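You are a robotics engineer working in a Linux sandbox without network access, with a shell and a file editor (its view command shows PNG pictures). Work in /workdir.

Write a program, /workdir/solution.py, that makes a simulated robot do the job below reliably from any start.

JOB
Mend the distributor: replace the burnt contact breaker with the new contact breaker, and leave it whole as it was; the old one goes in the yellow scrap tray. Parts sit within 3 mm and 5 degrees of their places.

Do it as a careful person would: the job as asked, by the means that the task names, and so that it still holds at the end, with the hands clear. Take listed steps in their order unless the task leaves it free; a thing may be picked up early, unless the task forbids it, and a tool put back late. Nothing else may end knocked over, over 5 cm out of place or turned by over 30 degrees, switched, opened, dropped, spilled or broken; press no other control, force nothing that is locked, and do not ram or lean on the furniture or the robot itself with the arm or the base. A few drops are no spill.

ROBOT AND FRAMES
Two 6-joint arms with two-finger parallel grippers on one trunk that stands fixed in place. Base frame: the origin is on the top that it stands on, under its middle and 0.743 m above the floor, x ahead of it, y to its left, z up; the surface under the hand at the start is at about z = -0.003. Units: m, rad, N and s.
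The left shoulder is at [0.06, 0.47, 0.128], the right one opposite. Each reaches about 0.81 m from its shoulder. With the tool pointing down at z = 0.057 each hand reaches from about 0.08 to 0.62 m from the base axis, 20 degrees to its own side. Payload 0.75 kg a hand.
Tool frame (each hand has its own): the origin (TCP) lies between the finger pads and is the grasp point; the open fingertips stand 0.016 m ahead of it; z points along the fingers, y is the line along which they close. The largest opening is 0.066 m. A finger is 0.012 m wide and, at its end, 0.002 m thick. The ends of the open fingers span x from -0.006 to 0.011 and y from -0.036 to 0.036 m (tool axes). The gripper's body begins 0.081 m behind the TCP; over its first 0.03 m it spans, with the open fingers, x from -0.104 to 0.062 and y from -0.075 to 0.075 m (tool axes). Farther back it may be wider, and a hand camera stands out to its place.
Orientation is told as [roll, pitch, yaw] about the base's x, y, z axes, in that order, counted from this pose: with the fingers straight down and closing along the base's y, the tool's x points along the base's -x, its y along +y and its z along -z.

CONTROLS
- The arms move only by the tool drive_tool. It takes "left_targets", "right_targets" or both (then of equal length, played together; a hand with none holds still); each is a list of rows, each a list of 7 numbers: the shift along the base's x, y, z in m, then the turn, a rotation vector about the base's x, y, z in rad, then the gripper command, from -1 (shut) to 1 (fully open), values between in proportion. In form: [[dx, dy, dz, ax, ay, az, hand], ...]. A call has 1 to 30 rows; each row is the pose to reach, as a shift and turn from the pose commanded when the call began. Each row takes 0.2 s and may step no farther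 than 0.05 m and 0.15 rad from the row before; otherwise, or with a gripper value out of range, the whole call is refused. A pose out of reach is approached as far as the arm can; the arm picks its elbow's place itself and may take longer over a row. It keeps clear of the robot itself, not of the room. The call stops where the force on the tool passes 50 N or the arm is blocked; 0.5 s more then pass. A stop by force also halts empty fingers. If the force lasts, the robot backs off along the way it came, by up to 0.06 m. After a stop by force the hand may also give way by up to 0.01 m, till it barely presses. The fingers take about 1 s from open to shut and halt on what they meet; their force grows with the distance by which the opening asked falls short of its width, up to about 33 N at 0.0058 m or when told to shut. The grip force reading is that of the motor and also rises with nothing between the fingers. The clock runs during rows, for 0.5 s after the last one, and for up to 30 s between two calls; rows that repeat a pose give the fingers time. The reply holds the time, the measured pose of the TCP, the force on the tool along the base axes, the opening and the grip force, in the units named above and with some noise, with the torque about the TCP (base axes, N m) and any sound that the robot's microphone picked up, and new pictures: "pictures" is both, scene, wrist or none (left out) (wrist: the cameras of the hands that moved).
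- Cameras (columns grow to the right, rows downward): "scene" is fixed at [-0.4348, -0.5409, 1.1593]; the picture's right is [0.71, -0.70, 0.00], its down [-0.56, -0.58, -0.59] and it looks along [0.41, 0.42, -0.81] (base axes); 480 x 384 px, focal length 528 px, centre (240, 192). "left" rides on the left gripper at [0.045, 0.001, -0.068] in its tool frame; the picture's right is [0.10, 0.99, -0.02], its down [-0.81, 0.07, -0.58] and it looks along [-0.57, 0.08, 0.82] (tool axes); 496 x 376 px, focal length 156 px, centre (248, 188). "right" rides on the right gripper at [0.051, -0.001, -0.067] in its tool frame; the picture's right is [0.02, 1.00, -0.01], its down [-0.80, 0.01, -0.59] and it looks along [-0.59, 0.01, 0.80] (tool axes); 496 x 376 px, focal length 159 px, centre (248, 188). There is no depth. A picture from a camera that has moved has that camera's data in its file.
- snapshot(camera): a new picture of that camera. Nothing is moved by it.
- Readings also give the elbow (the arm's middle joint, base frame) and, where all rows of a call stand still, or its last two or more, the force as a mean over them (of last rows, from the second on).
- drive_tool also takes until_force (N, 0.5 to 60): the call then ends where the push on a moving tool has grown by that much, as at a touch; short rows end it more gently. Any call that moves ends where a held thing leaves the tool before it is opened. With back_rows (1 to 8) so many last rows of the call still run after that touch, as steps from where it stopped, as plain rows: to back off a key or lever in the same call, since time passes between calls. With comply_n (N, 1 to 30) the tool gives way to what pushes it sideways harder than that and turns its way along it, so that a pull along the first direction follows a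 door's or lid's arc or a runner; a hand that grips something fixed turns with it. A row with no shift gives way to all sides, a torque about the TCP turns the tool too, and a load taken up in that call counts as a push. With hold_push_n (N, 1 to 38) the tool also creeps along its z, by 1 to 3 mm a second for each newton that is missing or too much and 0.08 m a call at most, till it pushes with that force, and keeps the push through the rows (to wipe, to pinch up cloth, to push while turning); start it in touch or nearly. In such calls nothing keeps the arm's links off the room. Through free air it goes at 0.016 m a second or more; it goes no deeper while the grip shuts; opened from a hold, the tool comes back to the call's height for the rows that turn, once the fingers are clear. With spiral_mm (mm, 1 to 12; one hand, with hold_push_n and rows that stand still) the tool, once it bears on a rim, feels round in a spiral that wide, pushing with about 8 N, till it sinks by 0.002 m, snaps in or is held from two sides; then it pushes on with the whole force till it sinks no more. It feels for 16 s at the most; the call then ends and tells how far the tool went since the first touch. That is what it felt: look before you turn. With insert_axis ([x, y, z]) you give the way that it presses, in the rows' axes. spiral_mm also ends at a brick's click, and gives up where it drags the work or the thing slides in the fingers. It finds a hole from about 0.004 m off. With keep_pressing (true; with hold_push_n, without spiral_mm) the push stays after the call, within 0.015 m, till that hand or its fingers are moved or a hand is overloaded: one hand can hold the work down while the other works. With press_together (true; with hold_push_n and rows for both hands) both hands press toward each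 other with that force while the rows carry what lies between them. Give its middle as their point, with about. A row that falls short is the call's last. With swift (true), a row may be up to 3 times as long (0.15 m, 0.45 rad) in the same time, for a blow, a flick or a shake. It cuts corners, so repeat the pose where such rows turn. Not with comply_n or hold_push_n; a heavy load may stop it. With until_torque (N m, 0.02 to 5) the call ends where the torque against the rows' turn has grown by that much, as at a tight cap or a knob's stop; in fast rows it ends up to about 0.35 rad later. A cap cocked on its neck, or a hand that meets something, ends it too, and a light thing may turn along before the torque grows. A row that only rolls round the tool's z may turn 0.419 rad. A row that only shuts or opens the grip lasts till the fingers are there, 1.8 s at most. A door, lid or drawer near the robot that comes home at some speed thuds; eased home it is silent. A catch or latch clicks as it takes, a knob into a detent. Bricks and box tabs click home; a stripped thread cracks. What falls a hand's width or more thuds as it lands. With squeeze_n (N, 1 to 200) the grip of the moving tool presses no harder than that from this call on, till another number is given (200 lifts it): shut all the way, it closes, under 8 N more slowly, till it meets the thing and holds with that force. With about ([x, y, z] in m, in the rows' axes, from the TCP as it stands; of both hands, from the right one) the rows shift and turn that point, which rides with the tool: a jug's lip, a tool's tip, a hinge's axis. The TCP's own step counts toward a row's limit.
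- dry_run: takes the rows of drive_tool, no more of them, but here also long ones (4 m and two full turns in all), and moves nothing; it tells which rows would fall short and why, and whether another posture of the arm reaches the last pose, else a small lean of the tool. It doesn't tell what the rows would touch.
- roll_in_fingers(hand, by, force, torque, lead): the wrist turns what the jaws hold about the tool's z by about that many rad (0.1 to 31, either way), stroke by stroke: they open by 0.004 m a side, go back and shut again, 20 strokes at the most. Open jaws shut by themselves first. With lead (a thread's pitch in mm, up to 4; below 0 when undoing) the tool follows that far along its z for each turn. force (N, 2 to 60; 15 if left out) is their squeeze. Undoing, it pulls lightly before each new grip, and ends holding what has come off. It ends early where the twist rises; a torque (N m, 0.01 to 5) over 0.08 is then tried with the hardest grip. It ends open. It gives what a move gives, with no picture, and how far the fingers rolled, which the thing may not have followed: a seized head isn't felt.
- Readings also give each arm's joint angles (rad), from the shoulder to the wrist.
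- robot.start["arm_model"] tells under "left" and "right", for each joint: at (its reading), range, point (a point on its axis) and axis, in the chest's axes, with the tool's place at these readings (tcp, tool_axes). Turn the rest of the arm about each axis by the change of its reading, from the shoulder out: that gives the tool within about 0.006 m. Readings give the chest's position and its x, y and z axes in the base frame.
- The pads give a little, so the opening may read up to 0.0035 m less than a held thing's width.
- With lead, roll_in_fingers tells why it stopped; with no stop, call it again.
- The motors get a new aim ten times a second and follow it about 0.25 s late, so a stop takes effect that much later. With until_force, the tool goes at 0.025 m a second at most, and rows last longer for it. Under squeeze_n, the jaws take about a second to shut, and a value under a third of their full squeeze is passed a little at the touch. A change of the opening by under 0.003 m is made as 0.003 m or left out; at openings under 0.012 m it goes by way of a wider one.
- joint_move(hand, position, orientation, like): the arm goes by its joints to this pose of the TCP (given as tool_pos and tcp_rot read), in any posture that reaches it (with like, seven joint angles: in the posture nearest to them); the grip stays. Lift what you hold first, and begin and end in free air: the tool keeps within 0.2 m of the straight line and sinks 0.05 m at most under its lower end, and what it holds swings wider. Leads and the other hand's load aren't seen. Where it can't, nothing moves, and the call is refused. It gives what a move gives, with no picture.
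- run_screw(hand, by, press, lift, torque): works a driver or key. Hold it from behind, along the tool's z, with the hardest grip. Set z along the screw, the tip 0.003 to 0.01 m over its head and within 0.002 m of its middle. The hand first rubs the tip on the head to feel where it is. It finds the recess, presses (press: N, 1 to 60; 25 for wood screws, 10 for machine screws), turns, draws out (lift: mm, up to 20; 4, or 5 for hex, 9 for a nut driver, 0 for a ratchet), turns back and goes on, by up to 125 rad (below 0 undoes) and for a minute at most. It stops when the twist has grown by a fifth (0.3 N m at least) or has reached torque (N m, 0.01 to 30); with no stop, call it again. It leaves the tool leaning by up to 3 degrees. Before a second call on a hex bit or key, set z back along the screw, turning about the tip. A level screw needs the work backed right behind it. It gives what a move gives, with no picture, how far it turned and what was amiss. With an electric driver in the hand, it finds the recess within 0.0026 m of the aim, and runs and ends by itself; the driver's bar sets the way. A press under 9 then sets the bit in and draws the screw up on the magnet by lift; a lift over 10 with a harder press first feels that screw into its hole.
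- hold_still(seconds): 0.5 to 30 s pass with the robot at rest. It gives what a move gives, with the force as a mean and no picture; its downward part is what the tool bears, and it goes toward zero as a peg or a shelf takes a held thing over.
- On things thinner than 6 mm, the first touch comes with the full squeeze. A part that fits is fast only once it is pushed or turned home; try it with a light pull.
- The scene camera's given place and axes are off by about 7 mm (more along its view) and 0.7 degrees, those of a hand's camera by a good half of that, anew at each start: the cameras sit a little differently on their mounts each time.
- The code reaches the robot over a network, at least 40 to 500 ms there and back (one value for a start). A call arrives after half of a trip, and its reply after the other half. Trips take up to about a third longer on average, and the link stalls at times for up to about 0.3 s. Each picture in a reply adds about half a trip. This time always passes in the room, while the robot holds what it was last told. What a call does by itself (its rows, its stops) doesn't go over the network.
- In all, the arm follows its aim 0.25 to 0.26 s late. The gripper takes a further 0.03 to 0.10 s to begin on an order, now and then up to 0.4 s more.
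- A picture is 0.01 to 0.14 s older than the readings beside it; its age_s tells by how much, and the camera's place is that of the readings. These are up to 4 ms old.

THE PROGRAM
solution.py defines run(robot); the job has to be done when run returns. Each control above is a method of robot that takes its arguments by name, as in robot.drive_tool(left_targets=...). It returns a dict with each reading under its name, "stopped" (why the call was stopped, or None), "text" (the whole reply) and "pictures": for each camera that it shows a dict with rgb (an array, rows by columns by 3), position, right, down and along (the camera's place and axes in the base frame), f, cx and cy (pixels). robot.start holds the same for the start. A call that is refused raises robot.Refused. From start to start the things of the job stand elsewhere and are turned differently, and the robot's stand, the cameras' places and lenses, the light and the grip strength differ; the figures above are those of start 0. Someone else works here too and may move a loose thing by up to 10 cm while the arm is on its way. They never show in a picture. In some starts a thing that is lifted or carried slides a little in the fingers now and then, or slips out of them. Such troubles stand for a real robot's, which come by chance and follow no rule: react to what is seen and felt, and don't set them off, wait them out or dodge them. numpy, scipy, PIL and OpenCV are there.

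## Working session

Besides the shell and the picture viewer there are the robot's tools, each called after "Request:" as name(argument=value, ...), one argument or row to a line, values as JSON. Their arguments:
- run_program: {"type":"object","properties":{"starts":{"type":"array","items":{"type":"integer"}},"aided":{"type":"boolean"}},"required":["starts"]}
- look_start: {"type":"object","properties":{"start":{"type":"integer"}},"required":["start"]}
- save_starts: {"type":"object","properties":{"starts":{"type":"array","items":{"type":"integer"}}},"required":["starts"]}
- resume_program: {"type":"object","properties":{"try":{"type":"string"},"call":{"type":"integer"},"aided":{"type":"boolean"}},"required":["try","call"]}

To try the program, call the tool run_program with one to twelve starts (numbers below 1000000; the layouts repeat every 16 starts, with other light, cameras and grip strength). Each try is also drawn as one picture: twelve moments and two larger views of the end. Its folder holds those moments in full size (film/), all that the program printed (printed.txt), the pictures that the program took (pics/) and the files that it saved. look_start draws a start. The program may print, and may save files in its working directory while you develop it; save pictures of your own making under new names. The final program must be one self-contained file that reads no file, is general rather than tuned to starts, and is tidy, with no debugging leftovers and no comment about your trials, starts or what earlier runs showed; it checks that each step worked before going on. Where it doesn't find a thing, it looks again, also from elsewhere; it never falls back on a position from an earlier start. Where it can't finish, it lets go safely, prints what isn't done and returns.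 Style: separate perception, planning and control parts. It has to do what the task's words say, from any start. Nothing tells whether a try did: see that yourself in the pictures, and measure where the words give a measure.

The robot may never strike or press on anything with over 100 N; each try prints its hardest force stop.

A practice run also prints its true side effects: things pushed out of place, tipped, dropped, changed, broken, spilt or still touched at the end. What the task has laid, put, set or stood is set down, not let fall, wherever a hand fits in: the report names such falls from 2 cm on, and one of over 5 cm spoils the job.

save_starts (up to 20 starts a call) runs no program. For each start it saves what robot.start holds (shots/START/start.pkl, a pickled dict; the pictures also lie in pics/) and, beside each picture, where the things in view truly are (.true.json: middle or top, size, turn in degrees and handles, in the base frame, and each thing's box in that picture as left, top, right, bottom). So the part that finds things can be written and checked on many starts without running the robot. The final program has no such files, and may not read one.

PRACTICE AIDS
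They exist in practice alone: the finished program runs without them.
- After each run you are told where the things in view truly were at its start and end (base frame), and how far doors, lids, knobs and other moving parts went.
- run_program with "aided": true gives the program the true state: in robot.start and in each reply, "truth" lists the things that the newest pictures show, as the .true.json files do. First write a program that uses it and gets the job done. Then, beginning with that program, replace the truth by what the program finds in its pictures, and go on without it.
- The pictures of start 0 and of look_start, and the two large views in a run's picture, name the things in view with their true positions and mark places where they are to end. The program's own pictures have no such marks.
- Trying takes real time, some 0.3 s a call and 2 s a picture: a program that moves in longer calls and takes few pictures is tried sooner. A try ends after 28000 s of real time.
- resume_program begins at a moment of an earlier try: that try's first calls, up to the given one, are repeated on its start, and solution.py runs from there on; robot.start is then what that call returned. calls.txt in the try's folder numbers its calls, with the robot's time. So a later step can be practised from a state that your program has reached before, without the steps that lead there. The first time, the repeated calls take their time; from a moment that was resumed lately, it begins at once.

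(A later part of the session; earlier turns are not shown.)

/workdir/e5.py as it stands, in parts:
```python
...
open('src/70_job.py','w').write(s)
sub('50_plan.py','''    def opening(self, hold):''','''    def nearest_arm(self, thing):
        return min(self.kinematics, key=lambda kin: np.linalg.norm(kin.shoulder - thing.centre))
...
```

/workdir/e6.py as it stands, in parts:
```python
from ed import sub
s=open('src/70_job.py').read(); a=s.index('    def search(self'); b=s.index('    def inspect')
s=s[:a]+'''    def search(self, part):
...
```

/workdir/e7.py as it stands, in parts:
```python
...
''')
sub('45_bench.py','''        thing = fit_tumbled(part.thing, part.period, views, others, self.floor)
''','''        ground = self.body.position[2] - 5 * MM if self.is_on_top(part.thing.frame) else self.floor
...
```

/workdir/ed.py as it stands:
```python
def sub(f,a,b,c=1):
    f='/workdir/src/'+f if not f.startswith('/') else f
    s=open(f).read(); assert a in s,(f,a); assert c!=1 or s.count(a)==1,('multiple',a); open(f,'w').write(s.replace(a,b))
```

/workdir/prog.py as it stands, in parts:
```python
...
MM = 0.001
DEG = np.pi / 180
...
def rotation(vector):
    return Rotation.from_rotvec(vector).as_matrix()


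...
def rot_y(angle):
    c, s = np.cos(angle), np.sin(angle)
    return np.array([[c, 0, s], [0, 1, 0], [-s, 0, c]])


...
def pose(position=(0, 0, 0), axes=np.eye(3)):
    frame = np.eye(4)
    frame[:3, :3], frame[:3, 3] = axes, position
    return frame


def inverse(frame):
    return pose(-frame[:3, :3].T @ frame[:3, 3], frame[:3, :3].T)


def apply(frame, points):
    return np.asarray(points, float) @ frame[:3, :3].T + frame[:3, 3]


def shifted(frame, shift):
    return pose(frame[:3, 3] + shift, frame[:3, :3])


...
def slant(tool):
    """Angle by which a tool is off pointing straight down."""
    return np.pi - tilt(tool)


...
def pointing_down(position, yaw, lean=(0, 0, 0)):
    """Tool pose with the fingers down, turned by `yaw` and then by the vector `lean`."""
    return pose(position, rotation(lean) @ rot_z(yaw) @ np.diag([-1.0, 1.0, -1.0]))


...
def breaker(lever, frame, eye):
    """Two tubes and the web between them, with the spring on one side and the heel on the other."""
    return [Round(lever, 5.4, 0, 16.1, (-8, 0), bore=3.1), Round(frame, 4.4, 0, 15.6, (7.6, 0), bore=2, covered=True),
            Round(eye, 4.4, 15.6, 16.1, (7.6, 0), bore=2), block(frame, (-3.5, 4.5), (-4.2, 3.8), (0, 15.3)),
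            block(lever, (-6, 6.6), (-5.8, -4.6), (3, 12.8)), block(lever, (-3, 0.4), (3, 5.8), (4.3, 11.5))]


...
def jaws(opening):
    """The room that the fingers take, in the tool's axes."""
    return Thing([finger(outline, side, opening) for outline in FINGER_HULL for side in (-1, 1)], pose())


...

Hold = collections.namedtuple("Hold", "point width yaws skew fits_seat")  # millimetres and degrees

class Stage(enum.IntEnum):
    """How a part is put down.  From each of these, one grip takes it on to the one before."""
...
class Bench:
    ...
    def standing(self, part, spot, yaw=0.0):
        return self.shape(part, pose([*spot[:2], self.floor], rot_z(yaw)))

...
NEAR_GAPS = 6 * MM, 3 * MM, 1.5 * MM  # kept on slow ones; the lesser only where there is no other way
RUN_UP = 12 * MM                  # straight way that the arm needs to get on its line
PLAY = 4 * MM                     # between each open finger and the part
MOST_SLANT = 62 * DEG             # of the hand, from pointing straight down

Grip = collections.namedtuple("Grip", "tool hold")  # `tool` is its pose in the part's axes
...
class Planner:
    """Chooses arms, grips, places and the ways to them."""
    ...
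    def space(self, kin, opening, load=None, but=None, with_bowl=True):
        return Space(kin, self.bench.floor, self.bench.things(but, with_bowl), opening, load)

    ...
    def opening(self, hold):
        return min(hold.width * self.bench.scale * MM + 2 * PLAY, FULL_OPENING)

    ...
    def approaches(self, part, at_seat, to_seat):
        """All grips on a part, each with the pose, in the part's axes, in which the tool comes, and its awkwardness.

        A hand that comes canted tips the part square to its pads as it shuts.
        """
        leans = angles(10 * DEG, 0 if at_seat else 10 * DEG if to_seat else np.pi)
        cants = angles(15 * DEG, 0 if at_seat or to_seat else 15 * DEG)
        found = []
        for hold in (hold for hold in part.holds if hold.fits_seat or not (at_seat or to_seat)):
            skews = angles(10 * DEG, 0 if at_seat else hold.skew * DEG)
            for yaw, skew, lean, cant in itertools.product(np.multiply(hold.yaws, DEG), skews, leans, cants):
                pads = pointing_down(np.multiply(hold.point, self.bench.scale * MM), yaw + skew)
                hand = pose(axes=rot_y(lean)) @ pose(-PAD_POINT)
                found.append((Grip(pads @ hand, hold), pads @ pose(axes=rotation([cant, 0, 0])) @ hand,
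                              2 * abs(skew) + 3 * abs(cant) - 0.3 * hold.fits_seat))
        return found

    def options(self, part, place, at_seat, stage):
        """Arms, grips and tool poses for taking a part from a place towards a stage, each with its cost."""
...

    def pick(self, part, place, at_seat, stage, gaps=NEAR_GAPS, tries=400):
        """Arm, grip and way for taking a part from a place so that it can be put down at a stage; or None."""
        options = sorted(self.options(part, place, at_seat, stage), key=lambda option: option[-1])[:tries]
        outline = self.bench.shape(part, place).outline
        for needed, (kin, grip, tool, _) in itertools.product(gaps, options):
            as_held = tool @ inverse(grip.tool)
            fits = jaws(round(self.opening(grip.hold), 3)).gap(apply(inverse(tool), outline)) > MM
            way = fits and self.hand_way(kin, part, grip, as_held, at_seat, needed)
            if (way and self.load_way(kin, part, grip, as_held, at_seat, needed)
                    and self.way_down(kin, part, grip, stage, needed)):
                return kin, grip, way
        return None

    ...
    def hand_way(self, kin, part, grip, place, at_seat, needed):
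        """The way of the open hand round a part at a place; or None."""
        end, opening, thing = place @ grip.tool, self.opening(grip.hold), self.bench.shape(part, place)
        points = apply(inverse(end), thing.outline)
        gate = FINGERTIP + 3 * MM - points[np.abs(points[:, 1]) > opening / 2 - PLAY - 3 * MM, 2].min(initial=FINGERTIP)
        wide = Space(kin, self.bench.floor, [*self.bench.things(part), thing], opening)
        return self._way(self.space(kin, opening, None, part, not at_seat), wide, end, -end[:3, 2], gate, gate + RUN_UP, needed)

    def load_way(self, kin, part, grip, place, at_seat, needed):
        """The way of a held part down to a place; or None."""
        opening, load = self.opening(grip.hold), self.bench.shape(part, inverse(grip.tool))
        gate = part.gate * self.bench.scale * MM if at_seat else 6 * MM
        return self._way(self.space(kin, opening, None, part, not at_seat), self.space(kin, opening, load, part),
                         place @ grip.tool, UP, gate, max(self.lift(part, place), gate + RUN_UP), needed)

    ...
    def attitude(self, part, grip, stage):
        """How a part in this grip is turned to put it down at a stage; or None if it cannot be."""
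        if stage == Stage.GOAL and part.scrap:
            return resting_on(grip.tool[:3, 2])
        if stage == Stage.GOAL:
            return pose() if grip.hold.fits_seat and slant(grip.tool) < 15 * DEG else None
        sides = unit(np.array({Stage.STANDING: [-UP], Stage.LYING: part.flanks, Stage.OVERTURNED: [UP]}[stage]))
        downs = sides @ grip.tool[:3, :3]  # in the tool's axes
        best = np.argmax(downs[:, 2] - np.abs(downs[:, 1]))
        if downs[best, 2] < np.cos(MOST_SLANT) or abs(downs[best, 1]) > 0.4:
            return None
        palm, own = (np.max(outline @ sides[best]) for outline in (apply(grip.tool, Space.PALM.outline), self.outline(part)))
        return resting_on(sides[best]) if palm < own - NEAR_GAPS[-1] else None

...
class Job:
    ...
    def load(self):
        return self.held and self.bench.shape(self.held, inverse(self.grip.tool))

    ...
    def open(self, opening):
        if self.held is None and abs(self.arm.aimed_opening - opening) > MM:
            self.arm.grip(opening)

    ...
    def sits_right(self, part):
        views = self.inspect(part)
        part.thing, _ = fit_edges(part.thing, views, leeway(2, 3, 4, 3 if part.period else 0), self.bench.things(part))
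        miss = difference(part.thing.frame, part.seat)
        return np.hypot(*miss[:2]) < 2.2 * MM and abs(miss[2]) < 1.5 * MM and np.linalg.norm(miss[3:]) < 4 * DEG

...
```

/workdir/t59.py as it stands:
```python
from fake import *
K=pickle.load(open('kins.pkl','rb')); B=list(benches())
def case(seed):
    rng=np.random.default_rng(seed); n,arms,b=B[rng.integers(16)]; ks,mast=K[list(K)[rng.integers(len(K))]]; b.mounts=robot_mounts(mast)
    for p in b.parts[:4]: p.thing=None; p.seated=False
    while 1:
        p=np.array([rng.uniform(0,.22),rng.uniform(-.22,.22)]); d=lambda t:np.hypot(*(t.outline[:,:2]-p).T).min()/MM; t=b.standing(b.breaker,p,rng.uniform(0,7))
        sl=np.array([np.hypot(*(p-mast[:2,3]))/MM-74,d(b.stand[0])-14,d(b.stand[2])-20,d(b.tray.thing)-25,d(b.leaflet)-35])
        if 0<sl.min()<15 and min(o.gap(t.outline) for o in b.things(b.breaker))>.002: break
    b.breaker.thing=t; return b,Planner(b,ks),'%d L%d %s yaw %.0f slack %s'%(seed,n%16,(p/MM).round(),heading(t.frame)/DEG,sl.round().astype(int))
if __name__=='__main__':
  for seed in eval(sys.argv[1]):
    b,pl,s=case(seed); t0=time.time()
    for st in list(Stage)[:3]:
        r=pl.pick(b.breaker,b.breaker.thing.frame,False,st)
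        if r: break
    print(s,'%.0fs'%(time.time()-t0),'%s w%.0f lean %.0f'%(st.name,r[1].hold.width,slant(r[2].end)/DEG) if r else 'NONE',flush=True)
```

```bash
cd /workdir && cat > t60.py <<'E'
from t59 import *
def l6():
    j=pickle.load(open(glob.glob('runs/027_start6/ck_*_s5.pkl')[0],'rb')); b=j.bench; b.breaker.thing=b.standing(b.breaker,(.0483,.0606),2.3*DEG); return b,Planner(b,[a.kin for a in j.arms]),'L6'
import glob
if __name__=='__main__':
 for seed in eval(sys.argv[1]):
    b,pl,s=l6() if seed<0 else case(seed); print(s); th=b.breaker.thing; res=[]
    for kin in pl.kinematics:
      for name,pt,w,yaws in(('long',(-.7,0,10),25.4,[a+k for a in(90,270) for k in(-20,-10,0,10,20)]),('thin',(10.5,-.7,10),10.2,[a+k for a in(0,180) for k in(-45,-30,-15,0,15,30,45)]),('fat',(-10,0,10),11,[a+k for a in(0,180) for k in(-45,-30,-15,0,15,30,45)])):
        sp=pl.space(kin,w*b.scale*MM+.008,None,b.breaker)
        for yaw,lean,cant in itertools.product(yaws,range(-60,61,10),(-30,-15,0,15,30)):
            T=th.frame@pointing_down(np.multiply(pt,b.scale*MM),yaw*DEG)@pose(axes=rotation([cant*DEG,0,0]))@pose(axes=rot_y(lean*DEG))@pose(-PAD_POINT)
            low=apply(T,sp.carried[0].outline)[:,2].min()-b.floor; T=shifted(T,UP*max(-low,0))
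            res.append((round(sp.gap(T)/MM,1),'LR'[int(kin.shoulder[1]<0)],name,(yaw+45)%180-45 if name!='long' else yaw%180-90,lean,cant))
    res.sort(reverse=True)
    for name in('long','thin','fat'):
        for f,tag in((lambda r:abs(r[3])<=15 and abs(r[5])<=15,'base'),(lambda r:r[5]==0,'skew'),(lambda r:abs(r[5])<=15,'skew+15'),(lambda r:1,'all')):
            print('   ',tag,*next(r for r in res if r[2]==name and f(r)),end=';')
        print(flush=True)
E
export OMP_NUM_THREADS=1 OPENBLAS_NUM_THREADS=1; (timeout 560 python t60.py "[-1,6,34]" > a.txt 2>&1 & timeout 560 python t60.py "[9,17]" > b.txt 2>&1; wait); cat a.txt b.txt
```

```text
L6
    base 6.2 L long -10 30 15;    skew -0.8 L long 10 30 0;    skew+15 6.2 L long -10 30 15;    all 7.6 L long -20 20 30;
    base 8.5 R thin 15 0 15;    skew 5.1 L thin -45 -50 0;    skew+15 8.5 R thin 15 0 15;    all 14.0 L thin 30 0 30;
    base -1.9 L fat 15 -30 -15;    skew -3.1 L fat -45 -50 0;    skew+15 3.2 L fat -45 40 -15;    all 6.9 L fat 45 -20 -30;
6 L7 [ 70.00 -36.00] yaw -4 slack [  1  22 106   1 110]
    base 2.9 R long 10 20 15;    skew 2.1 R long 20 30 0;    skew+15 4.2 R long 20 20 15;    all 5.7 R long 20 20 30;
    base 2.1 R thin -15 -30 -15;    skew 0.5 R thin -30 10 0;    skew+15 3.9 R thin -45 -10 -15;    all 3.9 R thin -45 -10 -15;
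    base 0.7 R fat 15 -20 15;    skew 2.8 R fat -30 20 0;    skew+15 3.9 R fat -45 20 15;    all 4.4 R fat -45 30 30;
34 L1 [87.00 43.00] yaw -170 slack [ 28   7  41 205 148]
    base 1.7 L long -10 -30 -15;    skew -0.9 L long 10 30 0;    skew+15 1.8 R long -20 20 15;    all 7.2 L long -20 30 30;
    base 7.8 R thin 0 0 15;    skew -2.3 L thin -45 0 0;    skew+15 7.8 R thin 0 0 15;    all 13.8 L thin -15 -10 30;
    base 1.6 R fat -15 20 -15;    skew 0.6 R fat -15 -20 0;    skew+15 1.6 R fat -15 20 -15;    all 3.7 R fat 15 -10 30;
9 L6 [63.00 45.00] yaw -48 slack [  5  20  68 181 142]
    base -3.3 R long 0 10 15;    skew -6.2 R long -10 10 0;    skew+15 -1.4 R long -20 0 15;    all 8.8 L long -20 0 30;
    base -1.0 L thin -15 -50 0;    skew -1.0 L thin -15 -50 0;    skew+15 -1.0 L thin -15 -50 0;    all 1.9 L thin 45 -10 30;
    base 6.4 L fat 0 30 -15;    skew 1.2 L fat -30 30 0;    skew+15 6.4 L fat 0 30 -15;    all 6.4 L fat 0 30 -15;
17 L11 [61.00 57.00] yaw -168 slack [  8   9  58 172 123]
    base 2.2 L long -10 30 15;    skew 1.9 L long 20 -40 0;    skew+15 2.2 L long -10 30 15;    all 7.7 L long -20 30 30;
    base 0.1 R thin 15 10 15;    skew -4.2 L thin -45 -60 0;    skew+15 0.1 R thin 15 10 15;    all 7.6 L thin 30 -10 -30;
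    base -1.6 L fat 0 -20 15;    skew -6.6 R fat 0 -10 0;    skew+15 -1.6 L fat 0 -20 15;    all 5.4 L fat 0 -20 30;
```

```bash
cd /workdir && cat > t61.py <<'E'
from t60 import *
import collections
for seed in eval(sys.argv[1]):
    b,pl,s=l6() if seed<0 else case(seed); p=b.breaker; place=p.thing.frame; O=sorted(pl.options(p,place,False,Stage.STANDING),key=lambda o:o[-1]); print(s,len(O))
    for i,(kin,grip,tool,c) in enumerate(O):
        op=pl.opening(grip.hold); sp=pl.space(kin,op,None,p); g=sp.gap(tool)
        if g>1.5*MM:
            ah=tool@inverse(grip.tool); fits=jaws(round(op,3)).gap(apply(inverse(tool),p.thing.outline))
            print(i,'LR'[int(kin.shoulder[1]<0)],grip.hold.width,'slant %.0f cant %.0f gap %.1f fits %.1f'%(slant(tool)/DEG,np.arcsin(tool[2,1])/DEG,g/MM,fits/MM),'back',np.array([sp.gap(tool@pose([0,0,-d*MM])) for d in(10,20,30)])/MM,'up',np.array([sp.gap(shifted(tool,UP*d*MM)) for d in(6,12,18)])/MM,bool(pl.hand_way(kin,p,grip,ah,False,1.5*MM)),bool(pl.load_way(kin,p,grip,ah,False,1.5*MM)))
E
export OMP_NUM_THREADS=1 OPENBLAS_NUM_THREADS=1; timeout 560 python t61.py "[-1,6,34,9,17]"
```

```text
L6 1242
539 L 10.2 slant 15 cant -15 gap 4.4 fits 1.3 back [ 8.15 12.02 14.33] up [6.04 7.71 9.38] True True
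709 R 10.2 slant 15 cant -15 gap 7.9 fits 1.3 back [   10.98    12.67 -1000.00] up [ 8.94 10.38 11.01] False True
767 R 10.2 slant 18 cant -15 gap 2.9 fits 0.7 back [3.66 3.05 5.74] up [4.49 4.46 4.43] True True
836 L 25.4 slant 33 cant -15 gap 4.5 fits 1.3 back [ 8.71 12.87 17.07] up [4.46 4.36 4.28] True True
1026 L 25.4 slant 33 cant -15 gap 6.6 fits 1.9 back [ 9.11 12.98 16.40] up [8.22 8.10 7.99] True True
1105 L 25.4 slant 42 cant 15 gap 1.8 fits 1.9 back [ 6.60 11.44 16.31] up [1.66 1.55 1.44] True False
6 L7 [ 70.00 -36.00] yaw -4 slack [  1  22 106   1 110] 1292
705 R 25.4 slant 25 cant 15 gap 2.7 fits 1.4 back [ 5.71  8.68 10.96] up [2.47 2.19 2.35] True True
867 R 11.4 slant 25 cant -15 gap 1.5 fits 1.0 back [4.51 6.19 8.31] up [3.18 3.18 2.93] True True
956 R 25.4 slant 25 cant -15 gap 2.9 fits 1.5 back [ 6.15  8.58 10.90] up [2.86 2.66 2.46] True True
1226 R 11.6 slant 52 cant 15 gap 2.0 fits 2.2 back [ 2.10  2.92 -0.64] up [-2.48 -4.61 -4.91] False False
1246 L 11.6 slant 52 cant 15 gap 2.0 fits 2.2 back [ 2.10  2.92 -0.64] up [-2.48 -4.61 -4.91] False False
34 L1 [87.00 43.00] yaw -170 slack [ 28   7  41 205 148] 1278
410 L 10.2 slant 15 cant -15 gap 3.2 fits 2.1 back [ 6.59  8.62 12.13] up [4.59 6.90 7.79] True True
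458 R 10.2 slant 15 cant -15 gap 7.8 fits 2.1 back [ 6.59  8.62 12.13] up [6.97 6.90 7.79] True True
484 R 10.2 slant 15 cant 15 gap 1.5 fits 2.1 back [2.81 6.79 9.89] up [1.25 3.13 4.88] True False
497 R 11.6 slant 18 cant -15 gap 6.9 fits 2.4 back [7.79 7.79 7.79] up [6.97 6.99 6.05] True True
500 R 10.2 slant 18 cant -15 gap 2.2 fits 2.1 back [3.83 4.67 5.50] up [2.24 2.24 2.13] True True
518 L 10.2 slant 15 cant -15 gap 9.1 fits 1.0 back [ 8.96 11.53 12.13] up [ 9.07  9.43 11.15] True True
527 R 11.6 slant 18 cant 15 gap 2.2 fits 2.4 back [ 8.07  9.19 11.77] up [4.67 5.95 5.17] True True
536 L 10.2 slant 18 cant 15 gap 2.9 fits 1.0 back [4.29 3.42 6.69] up [4.48 5.22 5.13] True True
602 L 11.4 slant 18 cant -15 gap 3.6 fits 2.1 back [3.90 6.33 9.89] up [2.37 2.40 3.13] True True
604 L 11.6 slant 18 cant -15 gap 9.7 fits 1.5 back [11.21 13.04 14.23] up [ 9.69  9.73 10.02] True True
613 L 10.2 slant 18 cant -15 gap 4.3 fits 1.0 back [6.52 6.83 9.93] up [4.37 4.44 5.81] True True
647 R 10.2 slant 15 cant -15 gap 2.8 fits 1.5 back [ 4.54  8.08 11.69] up [2.78 2.91 6.07] True True
681 R 10.2 slant 15 cant -15 gap 8.9 fits 1.0 back [ 8.96 11.53 12.13] up [ 9.07  9.43 11.15] True True
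755 R 11.4 slant 18 cant -15 gap 3.6 fits 2.1 back [3.90 6.33 9.89] up [2.37 2.40 3.13] True True
758 R 11.6 slant 18 cant -15 gap 9.7 fits 1.5 back [11.62 13.04 14.23] up [10.16  9.92 10.02] True True
760 R 10.2 slant 18 cant -15 gap 1.6 fits 1.0 back [4.49 4.45 6.32] up [4.24 4.77 4.78] True True
823 L 11.4 slant 25 cant -15 gap 3.8 fits 1.9 back [ 7.25 10.15 11.37] up [3.94 7.74 7.95] True True
835 L 11.6 slant 25 cant -15 gap 2.4 fits 1.4 back [5.13 4.87 3.18] up [3.44 3.49 3.55] True True
911 R 11.4 slant 25 cant 15 gap 4.0 fits 1.9 back [5.62 7.95 6.50] up [4.68 5.78 7.56] True True
918 R 11.4 slant 25 cant -15 gap 3.8 fits 1.9 back [ 7.25 11.07  9.54] up [ 3.94  7.74 11.09] True True
919 L 25.4 slant 33 cant 15 gap 2.1 fits 1.8 back [7.15 8.87 9.70] up [5.66 6.09 5.82] True True
1081 L 25.4 slant 33 cant -15 gap 1.7 fits 1.8 back [7.19 8.87 9.73] up [5.75 6.07 5.82] True True
9 L6 [63.00 45.00] yaw -48 slack [  5  20  68 181 142] 1235
712 L 11.4 slant 33 cant 15 gap 6.0 fits 2.3 back [ 9.23 12.54 16.04] up [6.60 6.61 6.62] True True
718 L 11.6 slant 33 cant 15 gap 3.7 fits 2.4 back [ 7.68 11.20 14.73] up [4.16 4.17 4.18] True True
721 L 11.6 slant 33 cant -15 gap 1.5 fits 2.4 back [ 5.95 10.88 14.49] up [2.39 3.88 3.89] True True
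726 L 11.4 slant 33 cant -15 gap 5.6 fits 2.1 back [ 9.62 12.87 16.14] up [6.35 6.36 6.37] True True
17 L11 [61.00 57.00] yaw -168 slack [  8   9  58 172 123] 1253
566 L 11.6 slant 15 cant -15 gap 4.0 fits 1.4 back [3.82 4.25 8.14] up [3.25 3.04 4.04] True True
640 R 11.6 slant 15 cant -15 gap 2.1 fits 1.4 back [3.82 4.25 8.14] up [3.25 3.04 4.04] True True
1012 L 25.4 slant 33 cant -15 gap 2.6 fits 1.8 back [ 5.76  8.74 11.54] up [3.30 3.13 3.80] True True
```

```bash
cd /workdir && cat > e9.py <<'E'
from ed import sub
sub('50_plan.py','''gaps=NEAR_GAPS, tries=400):''','''gaps=NEAR_GAPS, tries=None):''')
sub('50_plan.py','''        for needed, (kin, grip, tool, _) in itertools.product(gaps, options):
''','''        for needed, (kin, grip, tool, _) in sorted(itertools.product(gaps, options),
                                                   key=lambda pair: 6 * MM / pair[0] + pair[1][-1]):
''')
sub('50_plan.py','0 if at_seat or to_seat else 15 * DEG)','0 if at_seat or to_seat else 30 * DEG)')
sub('50_plan.py','''            for yaw, skew, lean, cant in itertools.product(np.multiply(hold.yaws, DEG), skews, leans, cants):
''','''            for yaw, skew, lean, cant in itertools.product(np.multiply(hold.yaws, DEG), skews, leans, cants):
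                wider = hold._replace(play=hold.play + 8 * cant ** 2)
''')
sub('50_plan.py','Grip(pads @ hand, hold)','Grip(pads @ hand, wider)')
sub('50_plan.py','hold.width * self.bench.scale * MM + 2 * PLAY','(hold.width * self.bench.scale + 2 * hold.play) * MM')
sub('50_plan.py','opening / 2 - PLAY - 3 * MM','opening / 2 - (grip.hold.play + 3) * MM')
sub('50_plan.py','''PLAY = 4 * MM                     # between each open finger and the part
''','')
sub('50_plan.py','abs(downs[best, 1]) > 0.4','abs(downs[best, 1]) > 0.4')
sub('45_bench.py','''Hold = collections.namedtuple("Hold", "point width yaws skew fits_seat")  # millimetres and degrees''',
'''# Where and how the pads may hold a part, and the play of each open finger; in millimetres and degrees.
Hold = collections.namedtuple("Hold", "point width yaws skew fits_seat play", defaults=[4])''')
sub('70_job.py','abs(miss[2]) < 1.5 * MM','-3 * MM < miss[2] < 1.5 * MM')
E
python e9.py; python build.py; grep -n PLAY prog.py; export OMP_NUM_THREADS=1 OPENBLAS_NUM_THREADS=1; (timeout 560 python t59.py "[6,34,9,17,21,68,50]" > a.txt 2>&1 & timeout 560 python fake.py 36 37 38 44 > b.txt 2>&1; wait); cat a.txt; grep -o "^[0-9]* [0-9]*s\|new\[.*dus" b.txt
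```

```text
6 L7 [ 70.00 -36.00] yaw -4 slack [  1  22 106   1 110] 15s STANDING w25 lean 25
34 L1 [87.00 43.00] yaw -170 slack [ 28   7  41 205 148] 4s STANDING w10 lean 15
9 L6 [63.00 45.00] yaw -48 slack [  5  20  68 181 142] 8s STANDING w11 lean 33
17 L11 [61.00 57.00] yaw -168 slack [  8   9  58 172 123] 7s STANDING w12 lean 15
21 L4 [43.00 76.00] yaw 38 slack [ 11   6  26 191 127] 5s STANDING w12 lean 15
68 L7 [ 36.00 110.00] yaw 19 slack [ 39   3  20 151 148] 2s STANDING w11 lean 15
50 L13 [52.00 65.00] yaw 26 slack [  6  29  72 166 178] 4s STANDING w10 lean 15
36 26s
new[l w25 l30 r77 h0]>1(88,175 l30 r52 h0) new[l w25 l0 r96 h0]>0(98,24 l0 r-84 h16) dus
37 21s
new[r w25 l0 r-48 h16]>0(127,12 l0 r78 h16) dus
38 36s
new[l w10 l15 r-109 h0]>1(74,175 l0 r83 h0) new[l w25 l0 r6 h0]>0(132,59 l0 r-80 h16) dus
44 29s
new[l w10 l10 r-14 h0]>1(2,276 l10 r2 h0) new[l w25 l0 r-75 h8]>0(72,65 l0 r-91 h16) dus
```

```bash
cd /workdir && wc -l src/*.py && cat solution.py && cat devjob.py
```

```text
   140 src/00_head.py
    81 src/10_model.py
   285 src/15_shapes.py
   229 src/20_calib.py
   197 src/30_fit.py
   200 src/40_find.py
   198 src/45_bench.py
   336 src/50_plan.py
   154 src/60_control.py
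   379 src/70_job.py
  2199 total
import sys; sys.path.insert(0,'/workdir')
import devjob
run=devjob.make()
"""dev only: logging and checkpoints round prog"""
import sys,pickle,time,os,functools
import prog
from prog import *
from dev import wrap_run
R=None
NAMES={'cap':'distributor cap','rotor arm':'rotor arm','dust shield':'dust shield','burnt breaker':'burnt contact breaker','new breaker':'contact breaker','scrap tray':'scrap tray'}
def desc(t): return 'None' if t is None else '%s yaw %.1f tilt %.1f'%(t.position/MM,heading(t.frame)/DEG,tilt(t.frame)/DEG)
def tdesc(T): return '%s yaw %.0f lean %.0f'%(T[:3,3]/MM,heading(T)/DEG,180-tilt(T)/DEG)
def tru(part):
    t=R.truth.get(NAMES[part.name])
    return '' if t is None else 'TRUE %s yaw %s tilt %s'%(np.r_[t['centre'][:2],t['foot_top_z'][0]]/MM,t.get('yaw'),t.get('tilt'))
def after(cls,name):
    def deco(fn):
        old=getattr(cls,name)
        @functools.wraps(old)
        def new(*a,**k):
            t=time.process_time(); r=old(*a,**k)
            try: fn(r,time.process_time()-t,*a,**k)
            except Exception as e: print('hook error',name,repr(e))
            return r
        setattr(cls,name,new)
    return deco
def before(cls,name):
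    def deco(fn):
        old=getattr(cls,name)
        @functools.wraps(old)
        def new(*a,**k):
            fn(*a,**k); return old(*a,**k)
        setattr(cls,name,new)
    return deco
def P(*a): print('#%d'%R.n,*a)
trace=[]
@after(Arm,'_note')
def _(r,t,s,reply): trace.append((s.tool,s.force.copy(),s.opening))
def traced(name):
    old=getattr(Arm,name)
    def new(s,*a,**k):
        i=len(trace); T0=s.tool; r='exc'
        try: r=old(s,*a,**k); return r
        finally:
            if len(trace)>i:
                if name=='creep':
                    T=a[0]; ah=direction(T,T0); d=difference(s.tool,T)
                    P('   creep',s.hand[0],'->',r,'dir',ah,'miss',d[:3]/MM,d[3:]/DEG,' '.join('%.1f/%.0f'%(difference(T,x)[:3]@ah/MM,-f@ah) for x,f,w in trace[i:]))
                else: P('  ',name,s.hand[0],'clicked',s.clicked,' '.join('%.1f/%.0f'%((x[2,3]-T0[2,3])/MM,f[2]) for x,f,w in trace[i:]),'side',(s.tool-T0)[:2,3]/MM)
    setattr(Arm,name,new)
for n in('creep','press','relax'): traced(n)
@after(Arm,'travel')
def _(r,t,s,T):
    if R.job.bench: P('   travel',s.hand[0],tdesc(T),'miss',difference(s.tool,T)[:3]/MM)
@after(Arm,'grip')
def _(r,t,s,w,**k): P('   grip %.1f -> %.1f'%(w/MM,s.opening/MM),k)
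@after(prog,'settle')
def _(r,t,g,v,*a): P('     settle',len(v),'views',desc(r[0]),'score %.2f cpu %.1f'%(r[1],t))
@after(Bench,'measure')
def _(r,t,s,part,views): P('  measure',part.name,r,desc(part.thing),tru(part))
@after(Bench,'spot_tray')
def _(r,t,s,views): P('  spot tray',desc(s.tray.thing),tru(s.tray))
@after(Bench,'spot_breaker')
def _(r,t,s,views): P('  spot breaker',desc(s.breaker.thing),tru(s.breaker))
@after(Bench,'suspects')
def _(r,t,s,part,views): P('  suspects',part.name,len(views),'views',[(g.position/MM).round().astype(int).tolist() for g in r],tru(part))
@after(Bench,'_fit_fallen')
def _(r,t,s,part,views): P('  fallen',part.name,len(views),'views',desc(r[0]),'c',r[0].centre/MM,'score %.2f cpu %.0f'%(r[1],t))
@after(Bench,'seems_gone')
def _(r,t,s,part,views):
    if r: P('  seems_gone',part.name,tru(part))
@after(Bench,'has_moved')
def _(r,t,s,part,view): P('  has_moved',part.name,r,tru(part))
@after(Bench,'set_distributor')
def _(r,t,s,cap): P('  distributor',desc(cap),'s %.3f'%cap.scale,tru(s.cap))
@after(prog,'fit_in_hand')
def _(r,t,th,v,*o,**k):
    d=difference(inverse(v.tool)@r[0].frame,inverse(v.tool)@th.frame); P('  in hand: moved',d[:3]/MM,d[3:]/DEG,'score %.2f'%r[1],desc(r[0]),tru(R.job.held),'w %.1f'%(v.opening/MM))
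@after(Job,'choose_grip')
def _(r,t,s,part,o): P('  choose_grip',part.name,'L' if r[0].shoulder[1]>0 else 'R','w',r[1].hold.width,tdesc(r[2].end),'cpu %.1f'%t)
@after(Job,'choose_way')
def _(r,t,s,o): P('  choose_way',r[0].name,tdesc(r[1].end),'cpu %.1f'%t)
@after(Job,'sits_right')
def _(r,t,s,part):
    d=difference(part.thing.frame,part.seat); P('  sits_right',part.name,r,d[:3]/MM,d[3:]/DEG,tru(part))
def save(job,name):
    for a in job.arms: a.robot=None
    pickle.dump(job,open('ck_%d_%s.pkl'%(R.n,name),'wb'))
    for a in job.arms: a.robot=R
def make(ck=None,first=0,last=99,hook=None):
    @wrap_run
    def run(robot):
        global R; R=robot
        old=Job.steps
        if ck: robot.start=pickle.load(open('/workdir/runs/018_start0/log.pk','rb'))[3]
        def steps(s):
            R.job=s
            if ck:
                s.__dict__.update(pickle.load(open('/workdir/runs/'+ck,'rb')).__dict__)
                for a in s.arms: a.robot=R
            def mk(i,name,fn):
                def f():
                    P('=====',i,name,'t=%.0f'%R.t)
                    if i: save(s,'s%d'%i)
                    if hook: hook(s,i)
                    fn()
                return name,f
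            return [mk(i,*x) for i,x in enumerate(old(s))][first:last+1]
        Job.steps=steps; said=[]
        def pr(*a): said.append('#%d '%R.n+' '.join(map(str,a))); P('!!!!',*a)
        prog.print=pr
        prog.run(robot)
        return ' | '.join(said)[-700:]+' calls %d t %.0f'%(R.n,R.t)
    return run
```

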